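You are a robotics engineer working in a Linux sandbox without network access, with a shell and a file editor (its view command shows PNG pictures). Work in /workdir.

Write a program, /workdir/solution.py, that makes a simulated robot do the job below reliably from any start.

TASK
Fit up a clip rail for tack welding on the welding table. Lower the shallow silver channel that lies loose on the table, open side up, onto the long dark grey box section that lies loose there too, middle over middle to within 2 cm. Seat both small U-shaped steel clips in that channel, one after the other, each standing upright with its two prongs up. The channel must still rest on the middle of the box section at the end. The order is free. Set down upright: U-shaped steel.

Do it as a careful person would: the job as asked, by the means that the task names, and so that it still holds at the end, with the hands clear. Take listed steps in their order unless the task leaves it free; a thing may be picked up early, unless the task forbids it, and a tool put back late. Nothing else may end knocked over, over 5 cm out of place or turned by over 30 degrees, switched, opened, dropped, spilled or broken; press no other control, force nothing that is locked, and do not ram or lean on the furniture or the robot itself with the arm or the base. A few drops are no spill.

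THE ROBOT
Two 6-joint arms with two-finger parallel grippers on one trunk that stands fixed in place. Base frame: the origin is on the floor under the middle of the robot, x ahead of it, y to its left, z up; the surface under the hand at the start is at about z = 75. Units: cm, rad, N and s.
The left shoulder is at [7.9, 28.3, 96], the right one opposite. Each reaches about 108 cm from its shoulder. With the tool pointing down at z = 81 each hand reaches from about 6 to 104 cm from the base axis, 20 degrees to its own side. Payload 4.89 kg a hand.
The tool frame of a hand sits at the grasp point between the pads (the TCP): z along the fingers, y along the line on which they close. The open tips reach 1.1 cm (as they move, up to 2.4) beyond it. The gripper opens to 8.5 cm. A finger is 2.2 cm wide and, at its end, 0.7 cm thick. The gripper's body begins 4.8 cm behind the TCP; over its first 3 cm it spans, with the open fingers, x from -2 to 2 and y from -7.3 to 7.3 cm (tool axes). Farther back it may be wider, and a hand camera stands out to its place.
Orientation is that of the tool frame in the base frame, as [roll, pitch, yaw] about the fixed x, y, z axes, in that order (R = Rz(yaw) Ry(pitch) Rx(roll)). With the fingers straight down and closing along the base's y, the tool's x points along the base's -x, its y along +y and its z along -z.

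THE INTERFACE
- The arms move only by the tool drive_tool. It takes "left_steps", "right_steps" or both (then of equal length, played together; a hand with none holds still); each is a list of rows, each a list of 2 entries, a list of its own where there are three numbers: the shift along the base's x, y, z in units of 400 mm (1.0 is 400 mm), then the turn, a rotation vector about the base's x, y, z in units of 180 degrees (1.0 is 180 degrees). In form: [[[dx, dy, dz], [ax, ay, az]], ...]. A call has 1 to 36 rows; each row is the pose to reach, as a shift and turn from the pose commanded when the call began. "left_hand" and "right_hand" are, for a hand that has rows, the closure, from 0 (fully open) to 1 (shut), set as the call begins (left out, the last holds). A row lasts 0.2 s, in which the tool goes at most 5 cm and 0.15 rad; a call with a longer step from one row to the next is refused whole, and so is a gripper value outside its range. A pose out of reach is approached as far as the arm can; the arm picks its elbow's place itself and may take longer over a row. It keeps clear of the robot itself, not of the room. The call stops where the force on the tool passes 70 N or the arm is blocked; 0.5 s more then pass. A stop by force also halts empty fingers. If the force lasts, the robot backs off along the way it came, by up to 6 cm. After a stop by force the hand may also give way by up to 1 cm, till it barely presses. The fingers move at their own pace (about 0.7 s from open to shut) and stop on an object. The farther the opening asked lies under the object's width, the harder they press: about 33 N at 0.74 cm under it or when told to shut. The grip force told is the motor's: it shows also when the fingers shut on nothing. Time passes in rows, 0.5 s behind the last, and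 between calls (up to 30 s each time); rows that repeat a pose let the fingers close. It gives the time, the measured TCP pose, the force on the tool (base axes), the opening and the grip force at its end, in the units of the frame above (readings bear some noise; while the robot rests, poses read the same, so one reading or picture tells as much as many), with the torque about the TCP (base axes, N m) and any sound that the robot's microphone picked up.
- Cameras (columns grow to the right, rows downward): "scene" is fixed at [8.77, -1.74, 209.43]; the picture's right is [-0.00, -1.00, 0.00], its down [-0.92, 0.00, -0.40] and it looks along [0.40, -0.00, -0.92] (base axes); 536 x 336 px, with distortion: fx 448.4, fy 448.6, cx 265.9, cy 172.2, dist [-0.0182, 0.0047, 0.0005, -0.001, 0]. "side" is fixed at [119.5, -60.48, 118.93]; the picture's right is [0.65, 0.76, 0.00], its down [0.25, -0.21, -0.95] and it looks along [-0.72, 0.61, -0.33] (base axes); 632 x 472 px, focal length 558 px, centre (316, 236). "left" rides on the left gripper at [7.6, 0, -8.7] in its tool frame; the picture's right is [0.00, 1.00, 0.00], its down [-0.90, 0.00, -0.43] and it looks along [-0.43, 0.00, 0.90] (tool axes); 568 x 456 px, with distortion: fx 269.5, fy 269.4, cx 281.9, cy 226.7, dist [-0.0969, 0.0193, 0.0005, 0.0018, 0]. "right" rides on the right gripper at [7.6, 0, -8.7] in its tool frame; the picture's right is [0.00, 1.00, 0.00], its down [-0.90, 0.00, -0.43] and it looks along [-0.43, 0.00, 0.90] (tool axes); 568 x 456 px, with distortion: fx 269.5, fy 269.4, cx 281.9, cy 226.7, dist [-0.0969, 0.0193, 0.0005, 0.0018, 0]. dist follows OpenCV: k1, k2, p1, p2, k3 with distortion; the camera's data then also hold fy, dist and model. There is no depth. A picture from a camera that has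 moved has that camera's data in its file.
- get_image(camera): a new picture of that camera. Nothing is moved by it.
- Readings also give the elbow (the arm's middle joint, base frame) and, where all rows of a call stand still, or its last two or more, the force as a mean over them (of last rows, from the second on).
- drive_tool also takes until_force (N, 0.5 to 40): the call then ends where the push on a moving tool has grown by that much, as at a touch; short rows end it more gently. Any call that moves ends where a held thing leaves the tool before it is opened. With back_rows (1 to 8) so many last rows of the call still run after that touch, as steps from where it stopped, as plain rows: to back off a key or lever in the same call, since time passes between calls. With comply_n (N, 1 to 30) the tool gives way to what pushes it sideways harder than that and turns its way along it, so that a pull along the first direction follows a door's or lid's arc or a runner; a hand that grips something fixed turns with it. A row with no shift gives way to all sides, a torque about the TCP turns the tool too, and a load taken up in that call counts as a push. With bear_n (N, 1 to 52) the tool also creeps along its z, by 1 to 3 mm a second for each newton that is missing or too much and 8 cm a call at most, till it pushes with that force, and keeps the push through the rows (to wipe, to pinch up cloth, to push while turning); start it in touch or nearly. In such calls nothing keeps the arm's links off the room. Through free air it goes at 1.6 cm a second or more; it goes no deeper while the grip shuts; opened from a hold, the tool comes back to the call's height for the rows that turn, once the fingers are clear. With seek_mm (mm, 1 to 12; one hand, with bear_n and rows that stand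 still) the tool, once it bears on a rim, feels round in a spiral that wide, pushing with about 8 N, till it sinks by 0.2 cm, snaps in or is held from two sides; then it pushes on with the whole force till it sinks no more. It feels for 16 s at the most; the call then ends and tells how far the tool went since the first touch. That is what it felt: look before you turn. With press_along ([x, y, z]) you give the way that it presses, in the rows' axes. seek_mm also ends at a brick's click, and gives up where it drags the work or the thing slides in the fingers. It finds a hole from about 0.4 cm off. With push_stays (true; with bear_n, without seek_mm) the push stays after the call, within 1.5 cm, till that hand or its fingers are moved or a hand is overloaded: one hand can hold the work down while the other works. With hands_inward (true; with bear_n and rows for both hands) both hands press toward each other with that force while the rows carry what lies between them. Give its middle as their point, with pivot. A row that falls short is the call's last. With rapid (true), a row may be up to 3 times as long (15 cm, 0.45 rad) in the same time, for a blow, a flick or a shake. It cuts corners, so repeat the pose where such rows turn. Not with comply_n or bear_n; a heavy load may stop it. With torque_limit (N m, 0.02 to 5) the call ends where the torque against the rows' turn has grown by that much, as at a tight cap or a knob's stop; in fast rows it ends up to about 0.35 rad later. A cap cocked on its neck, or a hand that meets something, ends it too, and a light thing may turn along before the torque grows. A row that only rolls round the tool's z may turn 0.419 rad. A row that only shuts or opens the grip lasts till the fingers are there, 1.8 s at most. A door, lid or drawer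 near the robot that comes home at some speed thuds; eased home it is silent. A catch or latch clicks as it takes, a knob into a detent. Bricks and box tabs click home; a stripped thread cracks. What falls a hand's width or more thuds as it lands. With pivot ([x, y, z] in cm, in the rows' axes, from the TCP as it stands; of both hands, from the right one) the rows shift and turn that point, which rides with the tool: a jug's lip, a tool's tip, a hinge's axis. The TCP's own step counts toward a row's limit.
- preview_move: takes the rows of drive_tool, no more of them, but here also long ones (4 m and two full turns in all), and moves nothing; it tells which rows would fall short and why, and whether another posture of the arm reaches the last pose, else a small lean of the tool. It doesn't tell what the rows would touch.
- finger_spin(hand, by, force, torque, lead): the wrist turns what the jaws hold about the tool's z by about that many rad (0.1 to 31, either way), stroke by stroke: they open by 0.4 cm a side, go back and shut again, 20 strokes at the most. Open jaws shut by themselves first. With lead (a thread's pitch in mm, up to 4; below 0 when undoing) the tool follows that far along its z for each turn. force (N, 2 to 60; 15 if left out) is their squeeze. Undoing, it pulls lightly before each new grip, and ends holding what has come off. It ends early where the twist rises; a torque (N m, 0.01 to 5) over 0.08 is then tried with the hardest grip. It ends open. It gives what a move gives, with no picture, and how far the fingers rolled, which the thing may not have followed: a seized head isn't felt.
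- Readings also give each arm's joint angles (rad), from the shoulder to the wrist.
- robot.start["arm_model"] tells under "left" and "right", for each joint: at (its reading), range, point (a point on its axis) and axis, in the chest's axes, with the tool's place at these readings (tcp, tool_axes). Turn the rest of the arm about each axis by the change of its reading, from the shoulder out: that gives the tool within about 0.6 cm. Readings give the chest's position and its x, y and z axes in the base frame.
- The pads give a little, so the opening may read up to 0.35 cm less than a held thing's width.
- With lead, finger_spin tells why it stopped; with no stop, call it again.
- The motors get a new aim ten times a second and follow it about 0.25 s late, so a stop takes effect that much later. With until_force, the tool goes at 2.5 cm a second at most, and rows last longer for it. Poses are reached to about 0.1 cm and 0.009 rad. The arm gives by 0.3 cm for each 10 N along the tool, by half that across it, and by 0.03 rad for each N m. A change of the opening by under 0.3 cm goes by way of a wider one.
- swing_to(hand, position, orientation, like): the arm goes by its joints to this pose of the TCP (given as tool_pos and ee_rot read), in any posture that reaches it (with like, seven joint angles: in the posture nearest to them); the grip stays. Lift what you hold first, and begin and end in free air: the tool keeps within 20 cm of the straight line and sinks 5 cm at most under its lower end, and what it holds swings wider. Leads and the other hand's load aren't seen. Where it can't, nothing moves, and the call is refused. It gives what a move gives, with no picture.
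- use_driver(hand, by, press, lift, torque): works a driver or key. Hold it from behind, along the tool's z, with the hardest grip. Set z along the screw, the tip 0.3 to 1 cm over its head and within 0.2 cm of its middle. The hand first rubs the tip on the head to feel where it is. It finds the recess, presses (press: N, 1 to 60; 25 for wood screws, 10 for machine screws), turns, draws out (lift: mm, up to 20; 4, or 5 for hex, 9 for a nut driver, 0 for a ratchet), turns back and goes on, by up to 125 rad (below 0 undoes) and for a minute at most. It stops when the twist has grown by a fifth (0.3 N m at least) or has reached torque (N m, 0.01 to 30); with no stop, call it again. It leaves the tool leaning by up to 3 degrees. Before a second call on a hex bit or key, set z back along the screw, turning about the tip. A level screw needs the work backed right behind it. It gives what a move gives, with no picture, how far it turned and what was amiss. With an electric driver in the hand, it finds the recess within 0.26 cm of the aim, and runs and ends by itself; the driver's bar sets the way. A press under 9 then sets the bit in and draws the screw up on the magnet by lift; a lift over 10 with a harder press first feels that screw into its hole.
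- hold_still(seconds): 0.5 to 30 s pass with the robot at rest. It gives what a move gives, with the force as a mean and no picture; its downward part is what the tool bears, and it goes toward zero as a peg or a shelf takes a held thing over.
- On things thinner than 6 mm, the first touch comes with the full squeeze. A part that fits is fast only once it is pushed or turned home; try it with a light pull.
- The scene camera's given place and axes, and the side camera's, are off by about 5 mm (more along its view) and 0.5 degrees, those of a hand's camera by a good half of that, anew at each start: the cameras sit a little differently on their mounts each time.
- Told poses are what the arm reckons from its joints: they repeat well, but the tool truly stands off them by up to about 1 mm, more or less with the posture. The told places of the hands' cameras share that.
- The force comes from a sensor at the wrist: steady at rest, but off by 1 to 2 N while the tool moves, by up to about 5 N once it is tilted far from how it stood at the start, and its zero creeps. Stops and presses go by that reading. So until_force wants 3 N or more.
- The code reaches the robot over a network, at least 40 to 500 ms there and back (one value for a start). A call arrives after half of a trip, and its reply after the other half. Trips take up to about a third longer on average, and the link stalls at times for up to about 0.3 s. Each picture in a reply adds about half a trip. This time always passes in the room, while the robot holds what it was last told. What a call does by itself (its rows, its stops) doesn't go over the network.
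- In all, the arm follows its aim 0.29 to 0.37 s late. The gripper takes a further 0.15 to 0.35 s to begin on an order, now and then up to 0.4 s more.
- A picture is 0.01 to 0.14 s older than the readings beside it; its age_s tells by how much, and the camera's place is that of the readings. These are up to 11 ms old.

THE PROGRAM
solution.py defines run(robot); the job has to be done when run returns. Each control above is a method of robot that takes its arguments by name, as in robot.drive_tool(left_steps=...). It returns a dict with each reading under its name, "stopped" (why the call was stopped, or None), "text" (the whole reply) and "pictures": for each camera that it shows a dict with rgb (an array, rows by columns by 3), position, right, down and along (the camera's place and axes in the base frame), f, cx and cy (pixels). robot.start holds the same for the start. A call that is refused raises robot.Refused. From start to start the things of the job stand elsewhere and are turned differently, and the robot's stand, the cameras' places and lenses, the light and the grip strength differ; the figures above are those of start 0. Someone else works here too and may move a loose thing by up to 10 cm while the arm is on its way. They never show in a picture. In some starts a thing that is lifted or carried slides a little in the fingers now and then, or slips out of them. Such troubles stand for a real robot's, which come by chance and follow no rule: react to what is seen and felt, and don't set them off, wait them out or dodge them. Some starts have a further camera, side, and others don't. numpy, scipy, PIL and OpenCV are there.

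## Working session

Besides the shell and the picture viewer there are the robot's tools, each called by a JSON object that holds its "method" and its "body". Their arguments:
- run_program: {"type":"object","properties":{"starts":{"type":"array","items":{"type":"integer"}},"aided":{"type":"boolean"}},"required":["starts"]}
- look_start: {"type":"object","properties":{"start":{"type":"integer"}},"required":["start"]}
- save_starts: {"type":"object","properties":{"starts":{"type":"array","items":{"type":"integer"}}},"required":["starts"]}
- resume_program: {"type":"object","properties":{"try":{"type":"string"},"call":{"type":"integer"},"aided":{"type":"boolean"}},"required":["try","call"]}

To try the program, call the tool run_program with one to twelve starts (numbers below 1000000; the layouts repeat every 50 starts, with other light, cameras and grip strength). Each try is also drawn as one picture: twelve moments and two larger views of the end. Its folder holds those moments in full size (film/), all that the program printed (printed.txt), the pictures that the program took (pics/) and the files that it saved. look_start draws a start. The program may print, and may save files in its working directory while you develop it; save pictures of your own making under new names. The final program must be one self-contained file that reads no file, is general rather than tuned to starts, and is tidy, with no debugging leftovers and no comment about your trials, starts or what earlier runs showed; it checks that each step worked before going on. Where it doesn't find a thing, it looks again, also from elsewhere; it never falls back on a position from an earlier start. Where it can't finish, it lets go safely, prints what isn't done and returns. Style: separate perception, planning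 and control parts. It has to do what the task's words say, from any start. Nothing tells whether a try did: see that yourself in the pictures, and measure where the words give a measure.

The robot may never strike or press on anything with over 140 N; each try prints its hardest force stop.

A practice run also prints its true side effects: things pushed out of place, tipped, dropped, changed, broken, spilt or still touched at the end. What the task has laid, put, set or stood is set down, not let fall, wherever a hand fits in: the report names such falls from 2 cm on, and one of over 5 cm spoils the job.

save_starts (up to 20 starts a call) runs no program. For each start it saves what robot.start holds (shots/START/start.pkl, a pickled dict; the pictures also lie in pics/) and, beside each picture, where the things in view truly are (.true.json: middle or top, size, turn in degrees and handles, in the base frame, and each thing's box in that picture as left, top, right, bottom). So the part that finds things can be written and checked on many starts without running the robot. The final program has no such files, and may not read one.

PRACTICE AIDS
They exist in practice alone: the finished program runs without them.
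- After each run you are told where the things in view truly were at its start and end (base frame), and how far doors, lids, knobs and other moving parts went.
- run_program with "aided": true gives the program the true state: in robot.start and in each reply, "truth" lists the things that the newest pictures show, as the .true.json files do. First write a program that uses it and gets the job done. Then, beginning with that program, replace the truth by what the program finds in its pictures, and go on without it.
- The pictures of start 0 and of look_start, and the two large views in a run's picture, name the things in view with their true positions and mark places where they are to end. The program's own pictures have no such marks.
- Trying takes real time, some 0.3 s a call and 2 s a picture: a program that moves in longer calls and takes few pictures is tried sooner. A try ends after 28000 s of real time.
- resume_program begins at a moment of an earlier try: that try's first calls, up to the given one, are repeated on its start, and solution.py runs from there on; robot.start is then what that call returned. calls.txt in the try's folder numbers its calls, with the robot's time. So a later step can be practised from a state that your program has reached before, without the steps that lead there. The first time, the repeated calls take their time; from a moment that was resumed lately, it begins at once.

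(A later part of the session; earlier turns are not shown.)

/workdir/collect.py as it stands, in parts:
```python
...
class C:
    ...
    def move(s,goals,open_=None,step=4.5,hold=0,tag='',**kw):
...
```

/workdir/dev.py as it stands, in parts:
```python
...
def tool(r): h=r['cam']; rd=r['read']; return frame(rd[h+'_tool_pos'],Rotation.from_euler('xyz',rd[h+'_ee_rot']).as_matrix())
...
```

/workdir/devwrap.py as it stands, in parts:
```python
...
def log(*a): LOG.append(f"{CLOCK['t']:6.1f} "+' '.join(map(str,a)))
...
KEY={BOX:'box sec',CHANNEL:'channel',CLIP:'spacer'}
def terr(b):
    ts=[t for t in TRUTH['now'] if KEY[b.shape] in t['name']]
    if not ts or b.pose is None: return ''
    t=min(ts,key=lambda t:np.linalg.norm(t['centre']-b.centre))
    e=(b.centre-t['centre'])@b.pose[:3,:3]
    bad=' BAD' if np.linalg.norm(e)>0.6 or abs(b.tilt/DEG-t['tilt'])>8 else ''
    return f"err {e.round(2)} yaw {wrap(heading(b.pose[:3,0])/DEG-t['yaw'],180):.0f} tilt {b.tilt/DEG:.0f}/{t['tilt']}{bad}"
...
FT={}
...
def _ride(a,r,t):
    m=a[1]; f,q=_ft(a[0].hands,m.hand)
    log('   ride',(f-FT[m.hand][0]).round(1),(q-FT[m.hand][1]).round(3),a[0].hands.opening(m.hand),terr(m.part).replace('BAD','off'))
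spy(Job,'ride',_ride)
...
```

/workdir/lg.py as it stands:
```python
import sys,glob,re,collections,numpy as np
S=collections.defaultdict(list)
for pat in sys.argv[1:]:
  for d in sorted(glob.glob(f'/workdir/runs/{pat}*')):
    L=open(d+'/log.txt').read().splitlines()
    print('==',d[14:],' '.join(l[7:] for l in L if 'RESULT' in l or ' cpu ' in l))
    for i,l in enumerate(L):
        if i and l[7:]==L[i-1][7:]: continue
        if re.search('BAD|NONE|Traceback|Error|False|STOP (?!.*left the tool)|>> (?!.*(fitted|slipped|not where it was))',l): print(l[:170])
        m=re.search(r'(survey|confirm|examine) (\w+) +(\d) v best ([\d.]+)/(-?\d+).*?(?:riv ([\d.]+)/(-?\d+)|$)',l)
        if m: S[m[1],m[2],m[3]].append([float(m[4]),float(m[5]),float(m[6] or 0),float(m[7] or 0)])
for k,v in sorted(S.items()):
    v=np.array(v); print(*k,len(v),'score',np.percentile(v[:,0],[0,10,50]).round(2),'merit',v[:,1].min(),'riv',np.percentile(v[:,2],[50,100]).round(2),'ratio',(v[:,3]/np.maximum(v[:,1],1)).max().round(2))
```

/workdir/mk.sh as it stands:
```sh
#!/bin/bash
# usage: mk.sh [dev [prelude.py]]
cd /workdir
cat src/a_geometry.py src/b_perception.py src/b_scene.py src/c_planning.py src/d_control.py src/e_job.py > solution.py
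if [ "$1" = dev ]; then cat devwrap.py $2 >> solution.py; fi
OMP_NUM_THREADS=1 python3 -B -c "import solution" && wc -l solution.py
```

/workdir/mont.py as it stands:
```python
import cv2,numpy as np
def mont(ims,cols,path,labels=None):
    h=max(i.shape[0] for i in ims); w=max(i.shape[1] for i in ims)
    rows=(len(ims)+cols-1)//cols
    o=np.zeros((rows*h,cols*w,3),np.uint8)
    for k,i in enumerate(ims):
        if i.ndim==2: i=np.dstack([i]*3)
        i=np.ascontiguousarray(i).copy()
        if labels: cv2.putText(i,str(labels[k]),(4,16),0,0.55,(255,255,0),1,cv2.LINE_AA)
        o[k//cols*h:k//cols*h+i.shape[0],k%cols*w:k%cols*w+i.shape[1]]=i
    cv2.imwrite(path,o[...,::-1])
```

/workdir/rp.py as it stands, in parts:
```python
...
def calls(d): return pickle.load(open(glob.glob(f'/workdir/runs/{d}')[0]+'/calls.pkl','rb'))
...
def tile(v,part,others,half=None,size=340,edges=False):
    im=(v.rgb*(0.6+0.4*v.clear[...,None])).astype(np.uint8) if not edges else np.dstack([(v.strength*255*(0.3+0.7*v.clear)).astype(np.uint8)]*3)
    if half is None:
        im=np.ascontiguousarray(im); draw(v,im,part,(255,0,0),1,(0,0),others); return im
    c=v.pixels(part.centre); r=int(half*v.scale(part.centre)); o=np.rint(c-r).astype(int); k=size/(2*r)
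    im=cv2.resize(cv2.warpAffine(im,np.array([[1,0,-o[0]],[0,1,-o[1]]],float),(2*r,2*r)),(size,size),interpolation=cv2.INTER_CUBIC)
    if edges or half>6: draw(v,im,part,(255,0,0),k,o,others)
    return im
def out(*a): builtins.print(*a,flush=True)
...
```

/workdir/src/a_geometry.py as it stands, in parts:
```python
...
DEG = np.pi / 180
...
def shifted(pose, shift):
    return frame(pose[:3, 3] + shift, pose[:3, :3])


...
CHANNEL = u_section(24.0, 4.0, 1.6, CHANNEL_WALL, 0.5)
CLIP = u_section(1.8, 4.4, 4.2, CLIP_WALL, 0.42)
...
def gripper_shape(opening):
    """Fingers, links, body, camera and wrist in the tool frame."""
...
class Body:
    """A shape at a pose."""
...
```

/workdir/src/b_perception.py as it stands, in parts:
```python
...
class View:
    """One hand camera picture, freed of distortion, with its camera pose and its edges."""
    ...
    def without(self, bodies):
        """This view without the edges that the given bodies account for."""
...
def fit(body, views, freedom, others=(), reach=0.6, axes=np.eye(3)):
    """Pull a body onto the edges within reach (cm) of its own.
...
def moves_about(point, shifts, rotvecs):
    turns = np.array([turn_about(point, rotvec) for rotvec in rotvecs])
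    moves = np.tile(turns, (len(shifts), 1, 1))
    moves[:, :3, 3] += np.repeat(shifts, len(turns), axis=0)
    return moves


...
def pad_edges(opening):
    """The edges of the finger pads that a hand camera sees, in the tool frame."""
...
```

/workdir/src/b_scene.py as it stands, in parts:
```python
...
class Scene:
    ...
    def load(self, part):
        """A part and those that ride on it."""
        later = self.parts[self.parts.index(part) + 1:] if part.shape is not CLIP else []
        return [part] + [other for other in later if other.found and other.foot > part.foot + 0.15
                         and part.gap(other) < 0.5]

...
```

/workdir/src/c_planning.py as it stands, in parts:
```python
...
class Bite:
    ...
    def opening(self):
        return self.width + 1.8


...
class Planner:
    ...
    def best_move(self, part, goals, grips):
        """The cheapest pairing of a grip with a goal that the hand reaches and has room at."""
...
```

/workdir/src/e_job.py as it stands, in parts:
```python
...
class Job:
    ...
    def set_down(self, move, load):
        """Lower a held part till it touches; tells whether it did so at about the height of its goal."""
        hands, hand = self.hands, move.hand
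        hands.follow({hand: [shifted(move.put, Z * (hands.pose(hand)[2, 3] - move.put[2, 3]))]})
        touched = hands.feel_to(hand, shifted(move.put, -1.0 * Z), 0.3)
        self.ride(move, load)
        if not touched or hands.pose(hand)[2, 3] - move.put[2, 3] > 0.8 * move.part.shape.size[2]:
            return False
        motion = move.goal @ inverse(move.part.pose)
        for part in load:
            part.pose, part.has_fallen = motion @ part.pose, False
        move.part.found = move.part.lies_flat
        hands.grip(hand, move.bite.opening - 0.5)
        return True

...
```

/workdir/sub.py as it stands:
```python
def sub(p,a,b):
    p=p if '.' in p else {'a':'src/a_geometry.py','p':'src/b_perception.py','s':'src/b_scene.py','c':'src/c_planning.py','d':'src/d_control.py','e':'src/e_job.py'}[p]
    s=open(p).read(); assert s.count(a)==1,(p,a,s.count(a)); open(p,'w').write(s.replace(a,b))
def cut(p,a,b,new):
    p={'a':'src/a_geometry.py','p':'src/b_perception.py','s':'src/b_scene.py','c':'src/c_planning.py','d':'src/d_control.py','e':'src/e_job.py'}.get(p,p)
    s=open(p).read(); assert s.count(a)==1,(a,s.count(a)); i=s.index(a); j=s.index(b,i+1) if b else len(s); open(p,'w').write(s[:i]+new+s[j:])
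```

```bash
cd /workdir && python3 lg.py 014 | grep -v "score"; cut -c1-150 runs/014_start27/log.txt | sed -n 5,32p; echo; for f in runs/014*/log.txt; do grep ride $f | sed -n 2,3p | cut -c1-100; done
```

```text
== 014_start19 RESULT OK [-0.   0.   2.8] [ 4.6 -0.3  1.6] 0 [-4.6 -0.2  1.6] 0 cpu 34 rss 483
== 014_start21 RESULT OK [-0.  -0.1  2.8] [-4.4  0.   1.6] 0 [4.6 0.2 1.6] 0 cpu 34 rss 462
  38.9   3 confirm box  2 v best 0.40/108 exp riv 0.04/-29 err [-0.64  0.05  0.  ] yaw 0 tilt 0/0 BAD
 146.4   set_down False dz 3.74 err [-1.08  0.    2.44] yaw -0 tilt 0/0 BAD
 158.8   set_down True dz 2.95 err [-1.03 -0.   -0.  ] yaw -0 tilt 0/0 BAD
== 014_start22 RESULT OK [-0.3  0.1  2.8] [ 4.7 -0.1  1.6] 0 [-4.4 -0.1  1.6] 0 cpu 32 rss 460
  42.2   3 confirm box  2 v best 0.40/111 exp riv 0.10/-18 err [-0.26  0.65  0.  ] yaw -0 tilt 0/0 BAD
== 014_start23 RESULT OK [-0.3 -0.2  2.8] [ 4.3 -0.1  1.6] 0 [-4.7 -0.1  1.6] 0 cpu 31 rss 483
== 014_start24 RESULT OK [-0.5 -0.1  2.8] [-4.4 -0.2  1.6] 0 [ 4.6 -0.3  1.6] 0 cpu 42 rss 484
== 014_start25 RESULT OK [-0.1  0.1  2.8] [ 4.5 -0.   1.6] 0 [-4.5 -0.3  1.6] 0 cpu 23 rss 483
== 014_start26 RESULT OK [0.1 0.  2.8] [-4.4 -0.   1.6] 0 [ 4.4 -0.2  1.6] 0 cpu 35 rss 483
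== 014_start27 RESULT OK [-0.1 -0.2  2.8] [ 4.3 -0.   1.6] 0 [-4.7 -0.   1.6] 0 cpu 58 rss 483
  59.2   5 confirm chan 1 v best 0.49/729 (exp 0.01/-307) riv 0.48/697 err [ 2.72  0.1  -0.  ] yaw -0 tilt 0/0 BAD
   8.0 MOVE channel left final w 4.0 cost 0.5 from [88.2 10.5 75.8] to [ 78.8 -20.2  79.8] up [0. 0. 1.] ang [-15.  -0. -90.] [ -6. -14. -23.] 0.0s
  23.8   1 confirm chan 1 v best 0.49/626 exp riv 0.42/469 err [0.08 0.3  0.  ] yaw -1 tilt 0/0
  26.4   2 confirm chan 1 v best 0.39/577 exp riv 0.36/476 err [0.05 0.2  0.  ] yaw -0 tilt 0/0
  33.0   picked 4.0 34.5
  33.0    ride [ 0.3  0.2 -0.1] [-0.37 -0.12  0.12] 4.0 err [0.03 0.06 0.08] yaw -0 tilt 0/0
  34.5    ride [ 0.1  0.  -4.5] [-0.03  0.04 -0.03] 4.0 err [-0.01 -0.02  0.13] yaw -0 tilt 0/0
  36.6 STOP stopped in row 7 (left hand): the held thing left the tool; the commanded pose is now the measured one
  40.2 >> Looking again: the channel slipped out of the fingers.
  46.1   3 examine chan 2 v best 0.42/946 (exp 0.01/-513) riv 0.37/731 err [-0.04  0.21  0.  ] yaw -0 tilt 0/0
  46.1 MOVE channel left final w 4.0 cost 0.5 from [87.6  9.8 75.8] to [ 78.8 -20.2  79.8] up [0. 0. 1.] ang [-15.  -0. -89.] [ -6. -14. -23.] 0.0s
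  56.5   4 confirm chan 1 v best 0.48/619 exp riv 0.41/482 err [0.15 0.31 0.  ] yaw -1 tilt 0/0
  59.2   5 confirm chan 1 v best 0.49/729 (exp 0.01/-307) riv 0.48/697 err [ 2.72  0.1  -0.  ] yaw -0 tilt 0/0 BAD
  61.6 >> Looking again: the channel is not where it was.
  71.3   6 examine chan 3 v best 0.43/1319 exp riv 0.36/961 err [0.04 0.15 0.  ] yaw 0 tilt 0/0
  71.3 MOVE channel left final w 4.0 cost 0.5 from [95.1 11.2 75.8] to [ 78.8 -20.2  79.8] up [0. 0. 1.] ang [-15.  -3. -78.] [ -6. -14. -23.] 0.0s
  78.6   7 confirm chan 1 v best 0.50/639 exp riv 0.41/457 err [0.1  0.21 0.  ] yaw -0 tilt 0/0
  81.3   8 confirm chan 1 v best 0.42/631 exp riv 0.39/530 err [-0.04  0.14  0.  ] yaw -0 tilt 0/0
  87.8   picked 4.0 34.8
  87.8    ride [-1.7  0.   4.3] [0.18 0.   0.  ] 4.0 err [-0.03  0.02  0.08] yaw -0 tilt 0/0
  89.9    ride [ 0.3  0.  -4.1] [ 0.02  0.04 -0.01] 4.0 err [-0.05  0.05  0.13] yaw -0 tilt 0/0
  96.6    ride [ 0.5 -0.3 -3.5] [0.07 0.07 0.02] 4.0 err [-0.02 -0.01  0.33] yaw 0 tilt 0/0
  96.6   9 confirm box  2 v best 0.44/109 exp riv 0.08/-46 err [0.25 0.2  0.  ] yaw 1 tilt 0/0
 102.1    ride [-0.3  0.2  0.7] [0.17 0.33 0.03] 4.0 err [ 0.04 -0.    0.3 ] yaw 0 tilt 0/0
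 103.6   set_down True dz 0.31 err [0.04 0.01 0.  ] yaw 0 tilt 0/0
 120.2   10 examine box  3 v best 0.47/565 exp riv 0.33/268 err [0.11 0.02 0.  ] yaw 0 tilt 0/0
 120.2   11 examine chan 3 v best 0.47/1743 exp riv 0.39/1290 err [ 0.12  0.03 -0.  ] yaw 0 tilt 0/0
 120.2 MOVE clip right final w 4.4 cost 0.0 from [57.9 -7.9 77.1] to [ 82.8 -21.9  81.4] up [-0. -0.  1.] ang [ 0. -0. 98.] [ 0. -0. 67.] 0.6s
 129.4   12 confirm clip 1 v best 0.36/86 exp riv 0.09/-24 err [0.07 0.06 0.  ] yaw -1 tilt 0/0

  29.4    ride [-0.2  0.5 -4.2] [-0.07 -0.03 -0.03] 4.0 err [-0.11 -0.02 -0.03] yaw -0 tilt 0/0
  33.7    ride [ 0.6 -0.1 -3.1] [ 0.01  0.08 -0.01] 4.0 err [-0.06 -0.   -0.04] yaw -0 tilt 0/0
  34.1    ride [ 0.2  0.4 -3.5] [-0.05  0.02 -0.01] 4.0 err [-0.19 -0.    0.03] yaw 0 tilt 0/0
  38.9    ride [-0.1  0.2 -3.5] [ 0.   -0.01  0.01] 4.0 err [-0.28  0.04  0.46] yaw 0 tilt 0/0
  35.7    ride [-0.4 -0.3 -3.9] [ 0.03 -0.03  0.  ] 4.0 err [0.04 0.02 0.1 ] yaw -0 tilt 0/0
  40.5    ride [-0.3  0.2 -4. ] [-0.04 -0.01  0.01] 4.0 err [ 0.09 -0.04  0.08] yaw 0 tilt 0/0
  31.0    ride [-0.1  0.5 -5. ] [-0.07  0.    0.  ] 4.0 err [-0.17 -0.01 -0.05] yaw -0 tilt 0/0
  37.3    ride [-0.5 -0.1 -4.3] [ 0.01 -0.06 -0.01] 4.0 err [-0.2   0.04  0.04] yaw -0 tilt 0/0
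  30.2    ride [ 0.3 -0.1 -3.5] [-0.01  0.06  0.  ] 4.0 err [0.43 0.06 0.14] yaw -0 tilt 0/0
  34.1    ride [ 0.   0.2 -3.2] [-0.07 -0.03  0.01] 4.0 err [ 0.4  -0.04  0.07] yaw -0 tilt 0/0
  35.7    ride [-0.5  0.2 -4.4] [-0.01 -0.08 -0.02] 4.0 err [0.13 0.01 0.  ] yaw 0 tilt 0/0
  42.9    ride [-0.7  1.5 -3.8] [-0.17 -0.05 -0.02] 4.0 err [0.13 0.04 0.02] yaw 0 tilt 0/0
  37.2    ride [ 0.4  0.1 -4.8] [-0.06  0.05 -0.04] 4.0 err [ 0.07  0.01 -0.07] yaw 0 tilt 0/0
  41.2    ride [ 0.1  0.1 -3.9] [ 0.    0.02 -0.01] 4.0 err [ 0.13  0.02 -0.02] yaw 0 tilt 0/1
  34.5    ride [ 0.1  0.  -4.5] [-0.03  0.04 -0.03] 4.0 err [-0.01 -0.02  0.13] yaw -0 tilt 0/0
  87.8    ride [-1.7  0.   4.3] [0.18 0.   0.  ] 4.0 err [-0.03  0.02  0.08] yaw -0 tilt 0/0
```

```bash
cd /workdir && cut -c1-150 runs/014_start21/log.txt | sed -n '17,70p'
```

```text
  62.6 MOVE clip right final w 4.4 cost 0.0 from [ 43.3 -28.7  77.1] to [48.9 -0.3 81.4] up [ 0. -0.  1.] ang [  0.  -0. -27.] [  0.  -0. 106.] 0.1s
  75.5   6 confirm clip 1 v best 0.37/90 exp riv 0.28/51 err [0.02 0.02 0.  ] yaw 0 tilt 0/0
  78.1   7 confirm clip 1 v best 0.27/76 exp riv 0.21/43 err [-0.03 -0.04  0.  ] yaw 0 tilt 0/0
  84.9   picked 4.4 42.9
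  84.9    ride [ 0.5 -0.7 -0.4] [0.08 0.06 0.03] 4.4 err [-0.01 -0.01  0.08] yaw 0 tilt 0/0
  86.5    ride [ 0.3 -0.3 -1.3] [0.03 0.06 0.  ] 4.4 err [-0.04 -0.    1.23] yaw 0 tilt 0/0 off
  91.8    ride [ 0.2 -0.9 -1.3] [0.12 0.03 0.03] 4.4 err [-0.08 -0.04  1.2 ] yaw -0 tilt 0/0 off
  91.8   8 confirm chan 2 v best 0.44/839 exp riv 0.37/643 err [-0.18 -0.09  0.  ] yaw 0 tilt 0/0
  98.3    ride [1.  0.2 0.5] [-0.03  0.13  0.02] 4.4 err [-0.13 -0.06  1.2 ] yaw 0 tilt 0/0 off
 100.0   set_down True dz 1.20 err [-0.14 -0.04 -0.  ] yaw 0 tilt 0/0
 115.6   9 examine box  3 v best 0.36/545 exp riv 0.27/287 err [-0.24 -0.07  0.  ] yaw 0 tilt 0/0
 115.6   10 examine chan 3 v best 0.46/1572 exp riv 0.38/1151 err [-0.21 -0.01  0.  ] yaw -0 tilt 0/0
 115.6   11 examine clip 3 v best 0.34/247 exp riv 0.27/141 err [-0.01 -0.22 -0.  ] yaw -0 tilt 0/0
 115.6 MOVE clip left final w 4.4 cost 0.0 from [46.  34.3 77.1] to [57.5  2.2 81.4] up [ 0. -0.  1.] ang [ 0. -0. 63.] [  0.  -0. -74.] 0.1s
 124.2   12 confirm clip 1 v best 0.40/101 exp riv 0.12/-13 err [-0.03  0.01  0.  ] yaw 0 tilt 0/0
 126.7   13 confirm clip 1 v best 0.35/122 exp riv 0.17/8 err [0.02 0.09 0.  ] yaw 0 tilt 0/0
 133.8   picked 4.4 43.3
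 133.8    ride [ 0.8 -0.2  0.2] [ 0.01  0.1  -0.01] 4.4 err [-0.01  0.06 -0.03] yaw 0 tilt 0/0
 135.2    ride [ 0.   1.1 -0.6] [-0.16 -0.01 -0.01] 4.4 err [ 0.01 -0.01  0.02] yaw 0 tilt 0/0
 141.5    ride [ 0.4  0.7 -1.3] [-0.1   0.06 -0.02] 4.4 err [-1.01 -0.02  2.43] yaw -0 tilt 0/0 off
 141.5   14 confirm chan 2 v best 0.38/617 exp riv 0.31/422 err [-0.26 -0.04  0.  ] yaw -0 tilt 0/0
 146.4    ride [0.9 0.6 1.4] [-0.08  0.14 -0.02] 4.4 err [-1.08  0.    2.44] yaw -0 tilt 0/0 off
 146.4   set_down False dz 3.74 err [-1.08  0.    2.44] yaw -0 tilt 0/0 BAD
 148.0    ride [ 0.4  0.1 -1. ] [-0.02  0.06 -0.02] 4.4 err [-1.08 -0.04  2.39] yaw -0 tilt 0/0 off
 151.5    ride [ 1.4  0.4 -0.4] [-0.06  0.21 -0.02] 4.4 err [-0.98 -0.04  2.87] yaw 0 tilt 0/4 off
 157.1    ride [0.9 0.2 1. ] [-0.03  0.09 -0.01] 4.4 err [-1.02 -0.09  2.85] yaw -0 tilt 0/4 off
 158.8   set_down True dz 2.95 err [-1.03 -0.   -0.  ] yaw -0 tilt 0/0 BAD
 170.8   15 examine box  3 v best 0.31/541 exp riv 0.22/223 err [-0.25 -0.09  0.  ] yaw 0 tilt 0/0
 170.8   16 examine chan 3 v best 0.45/1577 exp riv 0.37/1163 err [-0.22 -0.03  0.  ] yaw -0 tilt 0/0
 170.8   17 examine clip 3 v best 0.35/266 exp riv 0.25/140 err [ 0.01 -0.21 -0.  ] yaw -0 tilt 0/0
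 170.8 MOVE clip left final w 4.4 cost 0.0 from [54.  24.  77.1] to [57.5  2.1 81.4] up [ 0. -0.  1.] ang [ -0.   0. -29.] [  0.   0. -74.] 0.1s
 180.0   18 confirm clip 1 v best 0.39/97 exp riv 0.11/-14 err [-0.03 -0.25 -0.  ] yaw 0 tilt 0/0
 182.5   19 confirm clip 1 v best 0.30/92 exp riv 0.11/-20 err [ 0.05 -0.1  -0.  ] yaw -0 tilt 0/0
 189.2   picked 4.4 42.5
 189.2    ride [ 0.  -0.1  2.3] [0.03 0.09 0.  ] 4.4 err [0.14 0.02 0.07] yaw -1 tilt 0/0
 190.6    ride [ 0.7 -0.6 -0.8] [ 0.1   0.11 -0.01] 4.4 err [ 0.12 -0.01  0.05] yaw -1 tilt 0/0
 193.9    ride [ 0.3  0.2 -0.8] [-0.03  0.06  0.  ] 4.4 err [ 0.12 -0.02  0.04] yaw -0 tilt 0/0
 193.9   20 confirm chan 2 v best 0.37/583 exp riv 0.32/448 err [-0.22 -0.06  0.  ] yaw -0 tilt 0/0
 201.4    ride [ 0.2 -0.5  1.4] [0.05 0.01 0.  ] 4.4 err [ 0.08 -0.02  0.09] yaw -0 tilt 0/0
 202.9   set_down True dz 0.09 err [ 0.07 -0.09 -0.  ] yaw -0 tilt 0/0
 215.0   21 examine box  3 v best 0.36/556 exp riv 0.28/321 err [-0.25 -0.07  0.  ] yaw 0 tilt 0/0
 215.0   22 examine chan 3 v best 0.48/1601 exp riv 0.39/1191 err [-0.22 -0.02  0.  ] yaw -0 tilt 0/0
 215.0   23 examine clip 3 v best 0.35/258 exp riv 0.27/137 err [ 0.   -0.21 -0.  ] yaw -1 tilt 0/0
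 215.0   24 examine clip 3 v best 0.25/131 exp riv 0.34/181 err [ 0.03 -0.21 -0.  ] yaw -1 tilt 0/0
 215.0 >> The clip rail is fitted up.
 215.0 RESULT OK [-0.  -0.1  2.8] [-4.4  0.   1.6] 0 [4.6 0.2 1.6] 0
 215.0 cpu 34 rss 462
```

```bash
cd /workdir && export OMP_NUM_THREADS=1 && cat > t_hand.py <<'E'
from rp import *
def cases():
  for d in sorted(glob.glob('/workdir/runs/*')):
    if not os.path.exists(d+'/calls.pkl'): continue
    for i,c in enumerate(calls(os.path.basename(d))):
        if c['name']!='confirm' or len(c['views'])!=2: continue
        sh=CLIP if c['part']==1 else CHANNEL
        pose=c['views'][0][2][2][1]
        k=int(np.argmin([np.linalg.norm(v[2][0][1][:3,3]-pose[:3,3]) for v in c['views']]))
        yield dict(name=f'{d[14:]}:{i}',clip=sh is CLIP,pose=pose,own=c['views'][k],far=c['views'][1-k],truth=c['truth'])
if __name__=='__main__':
    C=list(cases()); pickle.dump(C,open('v/held.pkl','wb')); out(len(C))
    ims=[]
    for c in C:
        TRUTH['now']=c['truth']; b=Body(CLIP if c['clip'] else CHANNEL,c['pose']); e=terr(b)
        if 'BAD' in e or (c['clip'] and len(ims)<2):
            out(c['name'],c['clip'],e); v=View(c['own'][0]); v.camera=c['own'][1]; ims.append(tile(v,b,[],5.9,300))
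    mont(ims[:12],4,'v/rp.png')
E
python3 t_hand.py
```

```text
79
008_start1:8 True err [0.12 0.05 0.08] yaw 0 tilt 0/0
008_start1:14 True err [0.16 0.06 0.08] yaw 0 tilt 0/0
009_start4:5 False err [-3.36 -0.03 -0.07] yaw 0 tilt 0/0 BAD
010_start6:33 True err [-0.54 -0.04  2.67] yaw 0 tilt 0/0 BAD
012_start18:25 False err [ 0.51  0.01 -0.68] yaw 0 tilt 0/1 BAD
014_start21:8 True err [-0.17 -0.02  1.2 ] yaw -0 tilt 0/0 BAD
014_start21:14 True err [-1.01 -0.02  2.43] yaw -0 tilt 0/0 BAD
014_start27:27 True err [ 0.03 -0.01  2.17] yaw 1 tilt 1/1 BAD
```

View /workdir/v/rp.png

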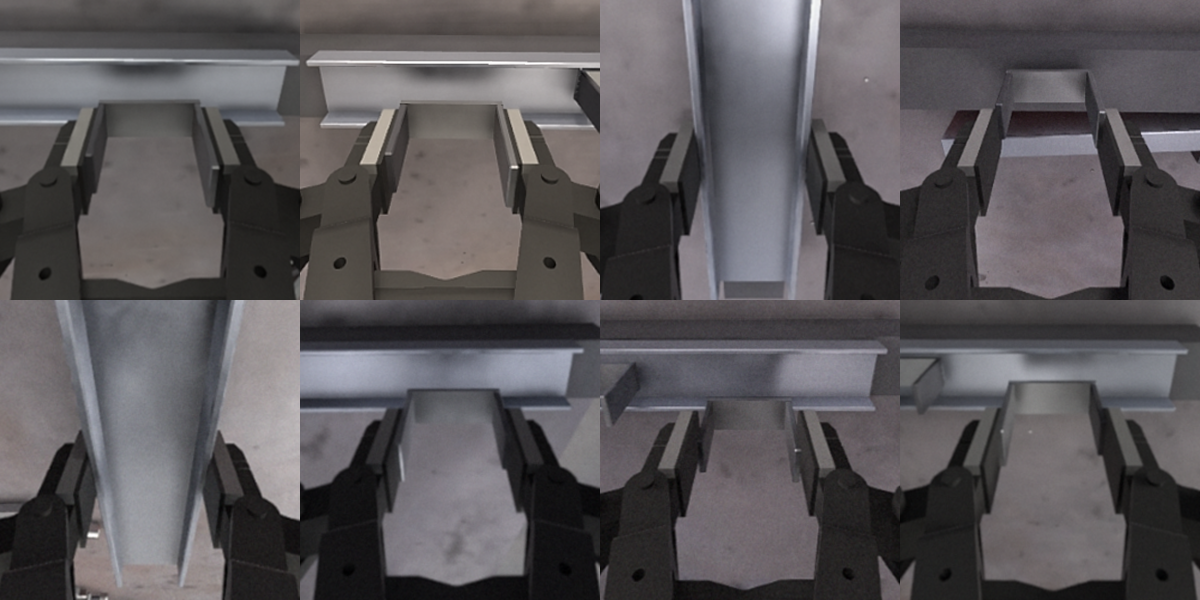

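```bash
cd /workdir && export OMP_NUM_THREADS=1 && cat > t_hand2.py <<'E'
from rp import *
C=pickle.load(open('v/held.pkl','rb'))
def held(b,views,tool,others=(),n=6):
    R=tool[:3,:3]; span=1.6 if b.shape is CLIP else 5
    xs=np.linspace(-span,span,33 if b.shape is CLIP else 51)
    fits=[]
    for z in np.arange(-0.3,b.shape.size[2]*0.85,0.3):
        s=Body(b.shape,shifted(b.pose,R[:,2]*z))
        s=best_move(s,views,moves_about(s.centre,np.outer(xs,R[:,0]),[np.zeros(3)]),others,0.07)
        fits.append(fit(s,views,np.array([1,0.1,1,0,0.05,0]),others,0.15,R))
    return max(fits,key=lambda m:m.score),fits
for mode in sys.argv[1:]:
  E={True:[],False:[]}
  for c in C:
    TRUTH['now']=c['truth']; b=Body(CLIP if c['clip'] else CHANNEL,c['pose']); tool=c['own'][2][0][1]
    v=View(c['own'][0]); v.camera=c['own'][1]; w=round(2*abs(c['own'][2][0][0][4][:,1]).min(),1)
    if 'w' in mode: v=v.without([Body(pad_edges(w),tool)])
    V=[v]
    if 'f' in mode: f=View(c['far'][0]); f.camera=c['far'][1]; V.append(f)
    m,fits=held(b,V,tool,[Body(gripper_shape(w),tool)] if 'f' in mode or 'o' in mode else [])
    t=min([t for t in c['truth'] if KEY[b.shape] in t['name']],key=lambda t:np.linalg.norm(t['centre']-b.centre))
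    e=(m.centre-t['centre'])@tool[:3,:3]; e0=(b.centre-t['centre'])@tool[:3,:3]; E[c['clip']].append([*e,m.score])
    if np.linalg.norm(e)>0.55 or np.linalg.norm(e0)>0.6: out(' ',c['name'],c['clip'],w,e0.round(2),'->',e.round(2),f'{m.score:.2f} tilt {m.tilt/DEG:.0f}/{t["tilt"]}',np.round([f.score for f in fits],2))
  for k in E: A=np.array(E[k]); out(mode,k,len(A),'median',np.median(A,0).round(2),'p90',np.percentile(abs(A[:,:3]),90,0).round(2),'min score',A[:,3].min().round(2))
E
python3 t_hand2.py n w wf
```

```text
  008_start0:3 False 4.0 [-0.17  0.03 -0.09] -> [-4.88 -0.06 -0.01] 0.24 tilt 0/0 [0.15 0.24 0.19 0.22 0.17 0.21]
  008_start0:7 False 4.0 [-0.17  0.02 -0.08] -> [-4.94 -0.07 -0.05] 0.23 tilt 0/0 [0.16 0.23 0.18 0.23 0.21 0.2 ]
  008_start0:11 False 4.0 [-0.23  0.04  0.08] -> [-5.03 -0.05 -0.01] 0.26 tilt 1/0 [0.17 0.26 0.24 0.23 0.19 0.22]
  008_start0:15 False 4.0 [-0.09  0.03 -0.02] -> [-4.62 -0.06 -0.02] 0.25 tilt 0/0 [0.17 0.25 0.19 0.22 0.2  0.22]
  008_start0:19 False 4.0 [-0.15  0.02 -0.05] -> [-4.61 -0.07 -0.03] 0.25 tilt 0/0 [0.16 0.25 0.23 0.22 0.18 0.21]
  008_start0:23 False 4.0 [-0.21 -0.   -0.05] -> [-4.92 -0.11 -0.01] 0.25 tilt 1/1 [0.17 0.25 0.2  0.23 0.23 0.24]
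  008_start0:27 False 4.0 [-0.11  0.04 -0.  ] -> [ 2.73 -0.07  0.16] 0.42 tilt 7/0 [0.23 0.42 0.31 0.29 0.29 0.25]
  008_start1:3 False 4.0 [-0.22  0.03  0.09] -> [5.68 0.1  0.63] 0.31 tilt 1/0 [0.29 0.29 0.25 0.29 0.31 0.2 ]
  009_start0:3 False 4.0 [-0.16 -0.04 -0.  ] -> [-5.16 -0.14 -0.04] 0.25 tilt 0/0 [0.13 0.25 0.2  0.23 0.23 0.24]
  009_start0:8 True 4.4 [-0.05 -0.02 -0.05] -> [-0.24 -0.04  0.71] 0.28 tilt 3/0 [0.27 0.26 0.26 0.26 0.27 0.28 0.18 0.16 0.18 0.09 0.12 0.13 0.14]
  009_start33:6 False 4.0 [-0.46 -0.05  0.02] -> [ 2.26 -0.04  0.36] 0.21 tilt 3/0 [0.2  0.19 0.18 0.21 0.17 0.19]
  009_start4:5 False 4.0 [-3.36  0.03  0.07] -> [ 0.06  0.09 -0.03] 0.32 tilt 0/0 [0.32 0.26 0.29 0.24 0.24 0.2 ]
  009_start4:10 False 4.0 [ 0.21 -0.02 -0.09] -> [-2.99  0.04 -0.02] 0.25 tilt 0/0 [0.16 0.24 0.25 0.2  0.23 0.18]
  009_start9:5 False 4.0 [ 0.03 -0.02 -0.01] -> [ 3.9  -0.09 -0.1 ] 0.34 tilt 1/1 [0.3  0.34 0.25 0.25 0.21 0.2 ]
  009_start9:10 True 4.4 [-0.1   0.02 -0.12] -> [ 0.38 -0.   -0.54] 0.31 tilt 3/0 [0.31 0.27 0.27 0.26 0.27 0.27 0.25 0.17 0.17 0.12 0.12 0.17 0.09]
  010_start10:27 True 4.4 [ 0.14 -0.02  0.01] -> [ 0.23 -0.03  0.59] 0.24 tilt 3/0 [0.18 0.21 0.22 0.24 0.21 0.12 0.14 0.11 0.09 0.12 0.06 0.09 0.09]
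  010_start2:9 False 4.0 [ 0.58 -0.02 -0.06] -> [ 5.94 -0.06  0.08] 0.35 tilt 1/0 [0.34 0.31 0.32 0.35 0.26 0.17]
  010_start5:5 False 4.0 [-0.09  0.06  0.02] -> [ 4.53  0.07 -0.04] 0.35 tilt 0/0 [0.33 0.33 0.27 0.35 0.22 0.22]
  010_start6:3 False 4.0 [-0.23 -0.02  0.04] -> [ 2.89  0.03 -0.1 ] 0.25 tilt 0/0 [0.25 0.24 0.24 0.23 0.22 0.21]
  010_start6:33 True 4.4 [-0.53  0.03 -2.67] -> [ 0.03 -0.03  0.04] 0.26 tilt 1/0 [0.26 0.18 0.16 0.19 0.19 0.2  0.24 0.17 0.26 0.26 0.26 0.22 0.23]
  010_start7:3 False 4.0 [ 0.09  0.   -0.06] -> [4.89 0.03 0.67] 0.21 tilt 0/0 [0.21 0.16 0.17 0.18 0.21 0.21]
  010_start7:4 False 4.0 [ 0.08 -0.02 -0.01] -> [ 2.3  -0.02  0.69] 0.21 tilt 1/0 [0.21 0.14 0.18 0.19 0.21 0.21]
  010_start7:5 False 4.0 [ 0.09 -0.01 -0.06] -> [ 4.41 -0.01 -0.78] 0.24 tilt 0/0 [0.24 0.12 0.21 0.19 0.2  0.19]
  010_start7:6 False 4.0 [ 0.09 -0.02 -0.05] -> [-4.91  0.08 -0.06] 0.23 tilt 0/1 [0.18 0.23 0.15 0.19 0.21 0.21]
  010_start8:6 False 4.0 [-0.26  0.07 -0.02] -> [ 2.46  0.04 -0.01] 0.25 tilt 0/0 [0.23 0.22 0.25 0.17 0.15 0.18]
  012_start16:19 False 4.0 [0.23 0.08 0.03] -> [-0.96  0.03  0.1 ] 0.34 tilt 0/0 [0.31 0.31 0.34 0.18 0.27 0.2 ]
  012_start18:25 False 4.0 [-0.27  0.01  0.81] -> [-0.13  0.03  0.05] 0.34 tilt 1/1 [0.34 0.33 0.24 0.22 0.21 0.14]
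  014_start19:3 False 4.0 [ 0.06 -0.    0.04] -> [-1.1  -0.01  0.48] 0.22 tilt 1/0 [0.19 0.17 0.22 0.2  0.22 0.21]
  014_start19:8 True 4.4 [-0.13 -0.04 -0.06] -> [-0.23 -0.06  0.59] 0.35 tilt 1/0 [0.27 0.33 0.33 0.33 0.35 0.35 0.32 0.2  0.21 0.18 0.16 0.17 0.15]
  014_start21:3 False 4.0 [ 0.28  0.04 -0.46] -> [3.8  0.07 0.07] 0.31 tilt 0/0 [0.23 0.31 0.29 0.29 0.31 0.27]
  014_start21:8 True 4.4 [-0.17  0.02 -1.2 ] -> [-0.12  0.08  0.41] 0.26 tilt 4/0 [0.19 0.2  0.16 0.2  0.25 0.25 0.26 0.26 0.24 0.24 0.26 0.23 0.24]
  014_start21:14 True 4.4 [ 1.01 -0.02 -2.43] -> [ 1.53 -0.09 -2.75] 0.24 tilt 4/0 [0.24 0.23 0.23 0.17 0.16 0.2  0.18 0.19 0.19 0.16 0.14 0.12 0.12]
  014_start22:3 False 4.0 [-0.09 -0.04 -0.08] -> [2.94 0.04 0.03] 0.25 tilt 0/0 [0.16 0.25 0.24 0.2  0.21 0.15]
  014_start23:3 False 4.0 [ 0.2   0.04 -0.04] -> [ 4.96 -0.01 -0.07] 0.32 tilt 1/0 [0.28 0.32 0.32 0.31 0.22 0.22]
  014_start24:3 False 4.0 [-0.43 -0.05 -0.06] -> [ 1.35  0.01 -0.62] 0.25 tilt 2/0 [0.25 0.23 0.23 0.21 0.14 0.22]
  014_start27:9 False 4.0 [-0.11  0.01 -0.31] -> [ 0.67  0.02 -0.31] 0.27 tilt 1/0 [0.26 0.27 0.25 0.26 0.22 0.24]
  014_start27:21 True 4.4 [-0.04  0.02 -0.52] -> [ 0.19 -0.   -0.53] 0.28 tilt 2/0 [0.22 0.28 0.21 0.23 0.23 0.23 0.22 0.16 0.17 0.1  0.12 0.13 0.1 ]
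  014_start27:27 True 4.4 [-0.03 -0.01 -2.17] -> [-0.25  0.05  0.46] 0.32 tilt 1/1 [0.18 0.16 0.17 0.16 0.22 0.24 0.26 0.27 0.31 0.32 0.31 0.29 0.19]
n True 43 median [-0.13  0.    0.1   0.31] p90 [0.28 0.11 0.54] min score 0.18
n False 36 median [ 0.25  0.01 -0.01  0.26] p90 [5.   0.09 0.63] min score 0.21
  008_start0:3 False 4.0 [-0.17  0.03 -0.09] -> [-4.9  -0.06 -0.02] 0.23 tilt 0/0 [0.14 0.23 0.19 0.22 0.17 0.19]
  008_start0:7 False 4.0 [-0.17  0.02 -0.08] -> [-4.94 -0.07 -0.05] 0.23 tilt 0/0 [0.16 0.23 0.18 0.23 0.22 0.2 ]
  008_start0:11 False 4.0 [-0.23  0.04  0.08] -> [-5.03 -0.05 -0.03] 0.26 tilt 1/0 [0.23 0.26 0.19 0.23 0.2  0.24]
  008_start0:15 False 4.0 [-0.09  0.03 -0.02] -> [-4.78 -0.06 -0.04] 0.25 tilt 0/0 [0.16 0.25 0.19 0.22 0.22 0.22]
  008_start0:19 False 4.0 [-0.15  0.02 -0.05] -> [-4.6  -0.07 -0.03] 0.25 tilt 0/0 [0.15 0.25 0.23 0.22 0.18 0.2 ]
  008_start0:23 False 4.0 [-0.21 -0.   -0.05] -> [-4.91 -0.11 -0.02] 0.24 tilt 1/1 [0.17 0.24 0.19 0.22 0.24 0.24]
  008_start0:27 False 4.0 [-0.11  0.04 -0.  ] -> [ 2.79 -0.07  0.15] 0.42 tilt 7/0 [0.24 0.42 0.31 0.28 0.3  0.25]
  008_start1:3 False 4.0 [-0.22  0.03  0.09] -> [ 1.17  0.03 -0.03] 0.29 tilt 0/0 [0.28 0.29 0.24 0.29 0.23 0.21]
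  009_start0:3 False 4.0 [-0.16 -0.04 -0.  ] -> [-5.16 -0.14 -0.06] 0.24 tilt 0/0 [0.13 0.24 0.2  0.24 0.24 0.24]
  009_start33:6 False 4.0 [-0.46 -0.05  0.02] -> [ 2.26 -0.03  0.36] 0.19 tilt 3/0 [0.19 0.18 0.18 0.19 0.16 0.18]
  009_start4:5 False 4.0 [-3.36  0.03  0.07] -> [ 0.09  0.09 -0.03] 0.31 tilt 0/0 [0.31 0.25 0.29 0.24 0.24 0.21]
  009_start4:10 False 4.0 [ 0.21 -0.02 -0.09] -> [-2.99  0.04 -0.03] 0.24 tilt 0/0 [0.17 0.24 0.24 0.21 0.24 0.21]
  009_start9:5 False 4.0 [ 0.03 -0.02 -0.01] -> [ 3.94 -0.09 -0.1 ] 0.32 tilt 1/1 [0.29 0.32 0.25 0.26 0.2  0.21]
  010_start10:27 True 4.4 [ 0.14 -0.02  0.01] -> [ 0.2  -0.03  0.65] 0.20 tilt 3/0 [0.12 0.18 0.18 0.2  0.14 0.11 0.12 0.13 0.13 0.11 0.06 0.09 0.09]
  010_start2:9 False 4.0 [ 0.58 -0.02 -0.06] -> [ 5.93 -0.06  0.08] 0.35 tilt 0/0 [0.33 0.31 0.31 0.35 0.25 0.16]
  010_start2:14 True 4.4 [-0.2  -0.1  -0.09] -> [-0.26 -0.09  0.56] 0.31 tilt 3/0 [0.26 0.31 0.31 0.31 0.3  0.28 0.28 0.13 0.2  0.16 0.09 0.12 0.13]
  010_start5:5 False 4.0 [-0.09  0.06  0.02] -> [ 4.57  0.07 -0.03] 0.35 tilt 0/0 [0.34 0.33 0.27 0.35 0.22 0.24]
  010_start6:3 False 4.0 [-0.23 -0.02  0.04] -> [2.13 0.02 0.12] 0.25 tilt 0/0 [0.24 0.25 0.25 0.22 0.21 0.21]
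  010_start6:33 True 4.4 [-0.53  0.03 -2.67] -> [ 0.09 -0.04 -0.11] 0.24 tilt 1/0 [0.15 0.14 0.14 0.14 0.2  0.21 0.22 0.16 0.24 0.23 0.22 0.22 0.19]
  010_start7:3 False 4.0 [ 0.09  0.   -0.06] -> [4.88 0.03 0.68] 0.22 tilt 0/0 [0.2  0.16 0.18 0.17 0.2  0.22]
  010_start7:4 False 4.0 [ 0.08 -0.02 -0.01] -> [ 4.5  -0.02 -0.69] 0.21 tilt 0/0 [0.21 0.1  0.16 0.19 0.21 0.2 ]
  010_start7:5 False 4.0 [ 0.09 -0.01 -0.06] -> [ 4.42 -0.01 -0.77] 0.23 tilt 0/0 [0.23 0.11 0.2  0.19 0.19 0.19]
  010_start7:6 False 4.0 [ 0.09 -0.02 -0.05] -> [-4.71  0.08 -0.05] 0.23 tilt 0/1 [0.23 0.23 0.16 0.2  0.21 0.21]
  010_start8:6 False 4.0 [-0.26  0.07 -0.02] -> [ 2.45  0.04 -0.01] 0.24 tilt 0/0 [0.21 0.22 0.24 0.17 0.15 0.17]
  012_start16:19 False 4.0 [0.23 0.08 0.03] -> [-0.96  0.03  0.1 ] 0.33 tilt 0/0 [0.3  0.3  0.33 0.16 0.27 0.2 ]
  012_start18:25 False 4.0 [-0.27  0.01  0.81] -> [-0.13  0.03  0.06] 0.34 tilt 1/1 [0.34 0.32 0.24 0.23 0.21 0.14]
  014_start19:8 True 4.4 [-0.13 -0.04 -0.06] -> [-0.23 -0.06  0.59] 0.36 tilt 1/0 [0.35 0.34 0.35 0.36 0.36 0.36 0.32 0.21 0.22 0.18 0.15 0.19 0.15]
  014_start21:3 False 4.0 [ 0.28  0.04 -0.46] -> [3.81 0.07 0.07] 0.31 tilt 0/0 [0.22 0.31 0.28 0.29 0.23 0.27]
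  014_start21:8 True 4.4 [-0.17  0.02 -1.2 ] -> [-0.75  0.05  1.33] 0.26 tilt 2/0 [0.16 0.17 0.21 0.23 0.23 0.23 0.22 0.24 0.26 0.24 0.26 0.24 0.21]
  014_start21:14 True 4.4 [ 1.01 -0.02 -2.43] -> [ 0.59  0.07 -1.07] 0.19 tilt 1/0 [0.17 0.18 0.16 0.17 0.17 0.18 0.19 0.18 0.18 0.16 0.13 0.12 0.12]
  014_start22:3 False 4.0 [-0.09 -0.04 -0.08] -> [2.93 0.04 0.03] 0.24 tilt 0/0 [0.15 0.24 0.23 0.2  0.19 0.14]
  014_start23:3 False 4.0 [ 0.2   0.04 -0.04] -> [ 4.9  -0.01 -0.06] 0.33 tilt 1/0 [0.32 0.32 0.33 0.3  0.2  0.21]
  014_start24:3 False 4.0 [-0.43 -0.05 -0.06] -> [ 1.86  0.02 -0.63] 0.23 tilt 1/0 [0.23 0.21 0.22 0.22 0.13 0.2 ]
  014_start27:9 False 4.0 [-0.11  0.01 -0.31] -> [ 0.54  0.02 -0.26] 0.26 tilt 1/0 [0.25 0.26 0.26 0.25 0.21 0.23]
  014_start27:21 True 4.4 [-0.04  0.02 -0.52] -> [ 0.18 -0.01 -0.53] 0.26 tilt 2/0 [0.25 0.26 0.21 0.24 0.24 0.24 0.24 0.16 0.17 0.1  0.13 0.14 0.12]
  014_start27:27 True 4.4 [-0.03 -0.01 -2.17] -> [-0.21  0.07  0.34] 0.32 tilt 1/1 [0.1  0.07 0.19 0.18 0.26 0.25 0.27 0.26 0.32 0.29 0.31 0.3  0.19]
w True 43 median [-0.16 -0.    0.15  0.31] p90 [0.28 0.11 0.56] min score 0.13
w False 36 median [ 0.28  0.01 -0.03  0.25] p90 [4.92 0.08 0.55] min score 0.19
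  008_start0:7 False 4.0 [-0.17  0.02 -0.08] -> [-1.09  0.04  0.65] 0.25 tilt 0/0 [0.22 0.23 0.25 0.25 0.23 0.2 ]
  008_start0:11 False 4.0 [-0.23  0.04  0.08] -> [-5.08 -0.05 -0.04] 0.27 tilt 1/0 [0.13 0.27 0.25 0.25 0.24 0.22]
  008_start0:15 False 4.0 [-0.09  0.03 -0.02] -> [-5.14 -0.06 -0.07] 0.26 tilt 0/0 [0.19 0.26 0.25 0.25 0.24 0.22]
  008_start0:19 False 4.0 [-0.15  0.02 -0.05] -> [-4.97 -0.08 -0.07] 0.29 tilt 1/0 [0.23 0.29 0.27 0.25 0.22 0.21]
  008_start0:23 False 4.0 [-0.21 -0.   -0.05] -> [-5.25 -0.11 -0.07] 0.27 tilt 1/1 [0.23 0.27 0.22 0.26 0.26 0.24]
  008_start0:27 False 4.0 [-0.11  0.04 -0.  ] -> [ 5.18 -0.07  0.16] 0.39 tilt 7/0 [0.28 0.39 0.31 0.32 0.33 0.3 ]
  009_start0:3 False 4.0 [-0.16 -0.04 -0.  ] -> [-0.49 -0.04  0.55] 0.27 tilt 0/0 [0.14 0.19 0.27 0.27 0.27 0.22]
  009_start4:5 False 4.0 [-3.36  0.03  0.07] -> [-5.52  0.09 -0.01] 0.28 tilt 0/0 [0.28 0.28 0.27 0.22 0.22 0.19]
  010_start10:27 True 4.4 [ 0.14 -0.02  0.01] -> [ 0.21 -0.03  0.62] 0.20 tilt 3/0 [0.15 0.18 0.19 0.2  0.16 0.12 0.12 0.11 0.14 0.1  0.07 0.11 0.1 ]
  010_start2:14 True 4.4 [-0.2  -0.1  -0.09] -> [-0.29 -0.09  0.63] 0.32 tilt 3/0 [0.29 0.31 0.31 0.32 0.31 0.29 0.3  0.21 0.21 0.18 0.14 0.13 0.11]
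  010_start6:33 True 4.4 [-0.53  0.03 -2.67] -> [ 0.1  -0.05 -0.15] 0.25 tilt 1/0 [0.18 0.13 0.15 0.11 0.11 0.23 0.24 0.19 0.23 0.25 0.25 0.24 0.2 ]
  010_start7:3 False 4.0 [ 0.09  0.   -0.06] -> [0.42 0.02 0.68] 0.23 tilt 0/0 [0.21 0.22 0.17 0.21 0.23 0.21]
  010_start7:4 False 4.0 [ 0.08 -0.02 -0.01] -> [-0.79 -0.02 -0.65] 0.23 tilt 0/0 [0.23 0.22 0.21 0.22 0.22 0.21]
  010_start7:5 False 4.0 [ 0.09 -0.01 -0.06] -> [-0.83 -0.01 -0.76] 0.25 tilt 0/0 [0.25 0.19 0.24 0.24 0.23 0.2 ]
  010_start7:6 False 4.0 [ 0.09 -0.02 -0.05] -> [-5.24  0.08 -0.11] 0.25 tilt 0/1 [0.24 0.25 0.18 0.23 0.23 0.19]
  012_start18:25 False 4.0 [-0.27  0.01  0.81] -> [-0.22  0.03  0.12] 0.34 tilt 0/1 [0.34 0.3  0.25 0.22 0.21 0.2 ]
  014_start19:8 True 4.4 [-0.13 -0.04 -0.06] -> [-0.25 -0.06  0.62] 0.38 tilt 0/0 [0.36 0.35 0.35 0.36 0.34 0.38 0.37 0.3  0.21 0.2  0.14 0.18 0.15]
  014_start21:3 False 4.0 [ 0.28  0.04 -0.46] -> [0.65 0.07 0.04] 0.31 tilt 0/0 [0.25 0.26 0.31 0.31 0.26 0.26]
  014_start21:8 True 4.4 [-0.17  0.02 -1.2 ] -> [-0.6   0.11  1.04] 0.28 tilt 2/0 [0.16 0.17 0.22 0.27 0.27 0.27 0.26 0.27 0.28 0.25 0.25 0.23 0.2 ]
  014_start21:14 True 4.4 [ 1.01 -0.02 -2.43] -> [-0.09 -0.09  0.31] 0.26 tilt 0/0 [0.17 0.17 0.15 0.17 0.18 0.2  0.2  0.2  0.22 0.26 0.23 0.16 0.25]
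  014_start22:3 False 4.0 [-0.09 -0.04 -0.08] -> [ 0.36 -0.1   0.7 ] 0.29 tilt 1/0 [0.13 0.27 0.27 0.29 0.29 0.17]
  014_start26:14 True 4.4 [-0.09  0.12 -0.01] -> [-0.37  0.12  0.42] 0.34 tilt 2/0 [0.29 0.32 0.3  0.34 0.28 0.29 0.17 0.16 0.14 0.15 0.14 0.14 0.14]
  014_start27:21 True 4.4 [-0.04  0.02 -0.52] -> [ 0.18 -0.   -0.53] 0.27 tilt 2/0 [0.27 0.25 0.22 0.27 0.24 0.22 0.17 0.16 0.15 0.15 0.08 0.09 0.12]
  014_start27:27 True 4.4 [-0.03 -0.01 -2.17] -> [-0.12  0.07  0.25] 0.33 tilt 0/1 [0.12 0.11 0.19 0.23 0.28 0.27 0.26 0.27 0.33 0.33 0.3  0.22 0.22]
wf True 43 median [-0.16 -0.    0.15  0.31] p90 [0.28 0.12 0.51] min score 0.15
wf False 36 median [-0.01  0.    0.    0.29] p90 [5.16 0.1  0.65] min score 0.23
```

```bash
cd /workdir && export OMP_NUM_THREADS=1 && python3 - <<'E'
from sub import *
sub('e','''        """Lower a held part till it touches; tells whether it did so at about the height of its goal."""
        hands, hand = self.hands, move.hand
''','''        """Lower a held part till it touches, and release it if that was at about the height of its goal.

        On the table it may have sagged far in the fingers; on a support an early touch may mean a rim.
        """
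        hands, hand = self.hands, move.hand
        leeway = 1.0 if move.support else 0.9 * move.part.shape.size[2]
''')
sub('e','> 0.8 * move.part.shape.size[2]:','> leeway:')
sub('devwrap.py',"""    log('   ride',(f-FT[m.hand][0]).round(1),(q-FT[m.hand][1]).round(3),a[0].hands.opening(m.hand),terr(m.part).replace('BAD','off'))""","""    if 'BAD' in terr(m.part): log('   ride',a[0].hands.opening(m.hand),terr(m.part).replace('BAD','off'))""")
E
(cat drops.py; echo "DROPS={CLIP:3}") > v/pre.py; ./mk.sh dev v/pre.py
```

```text
1587 solution.py
```

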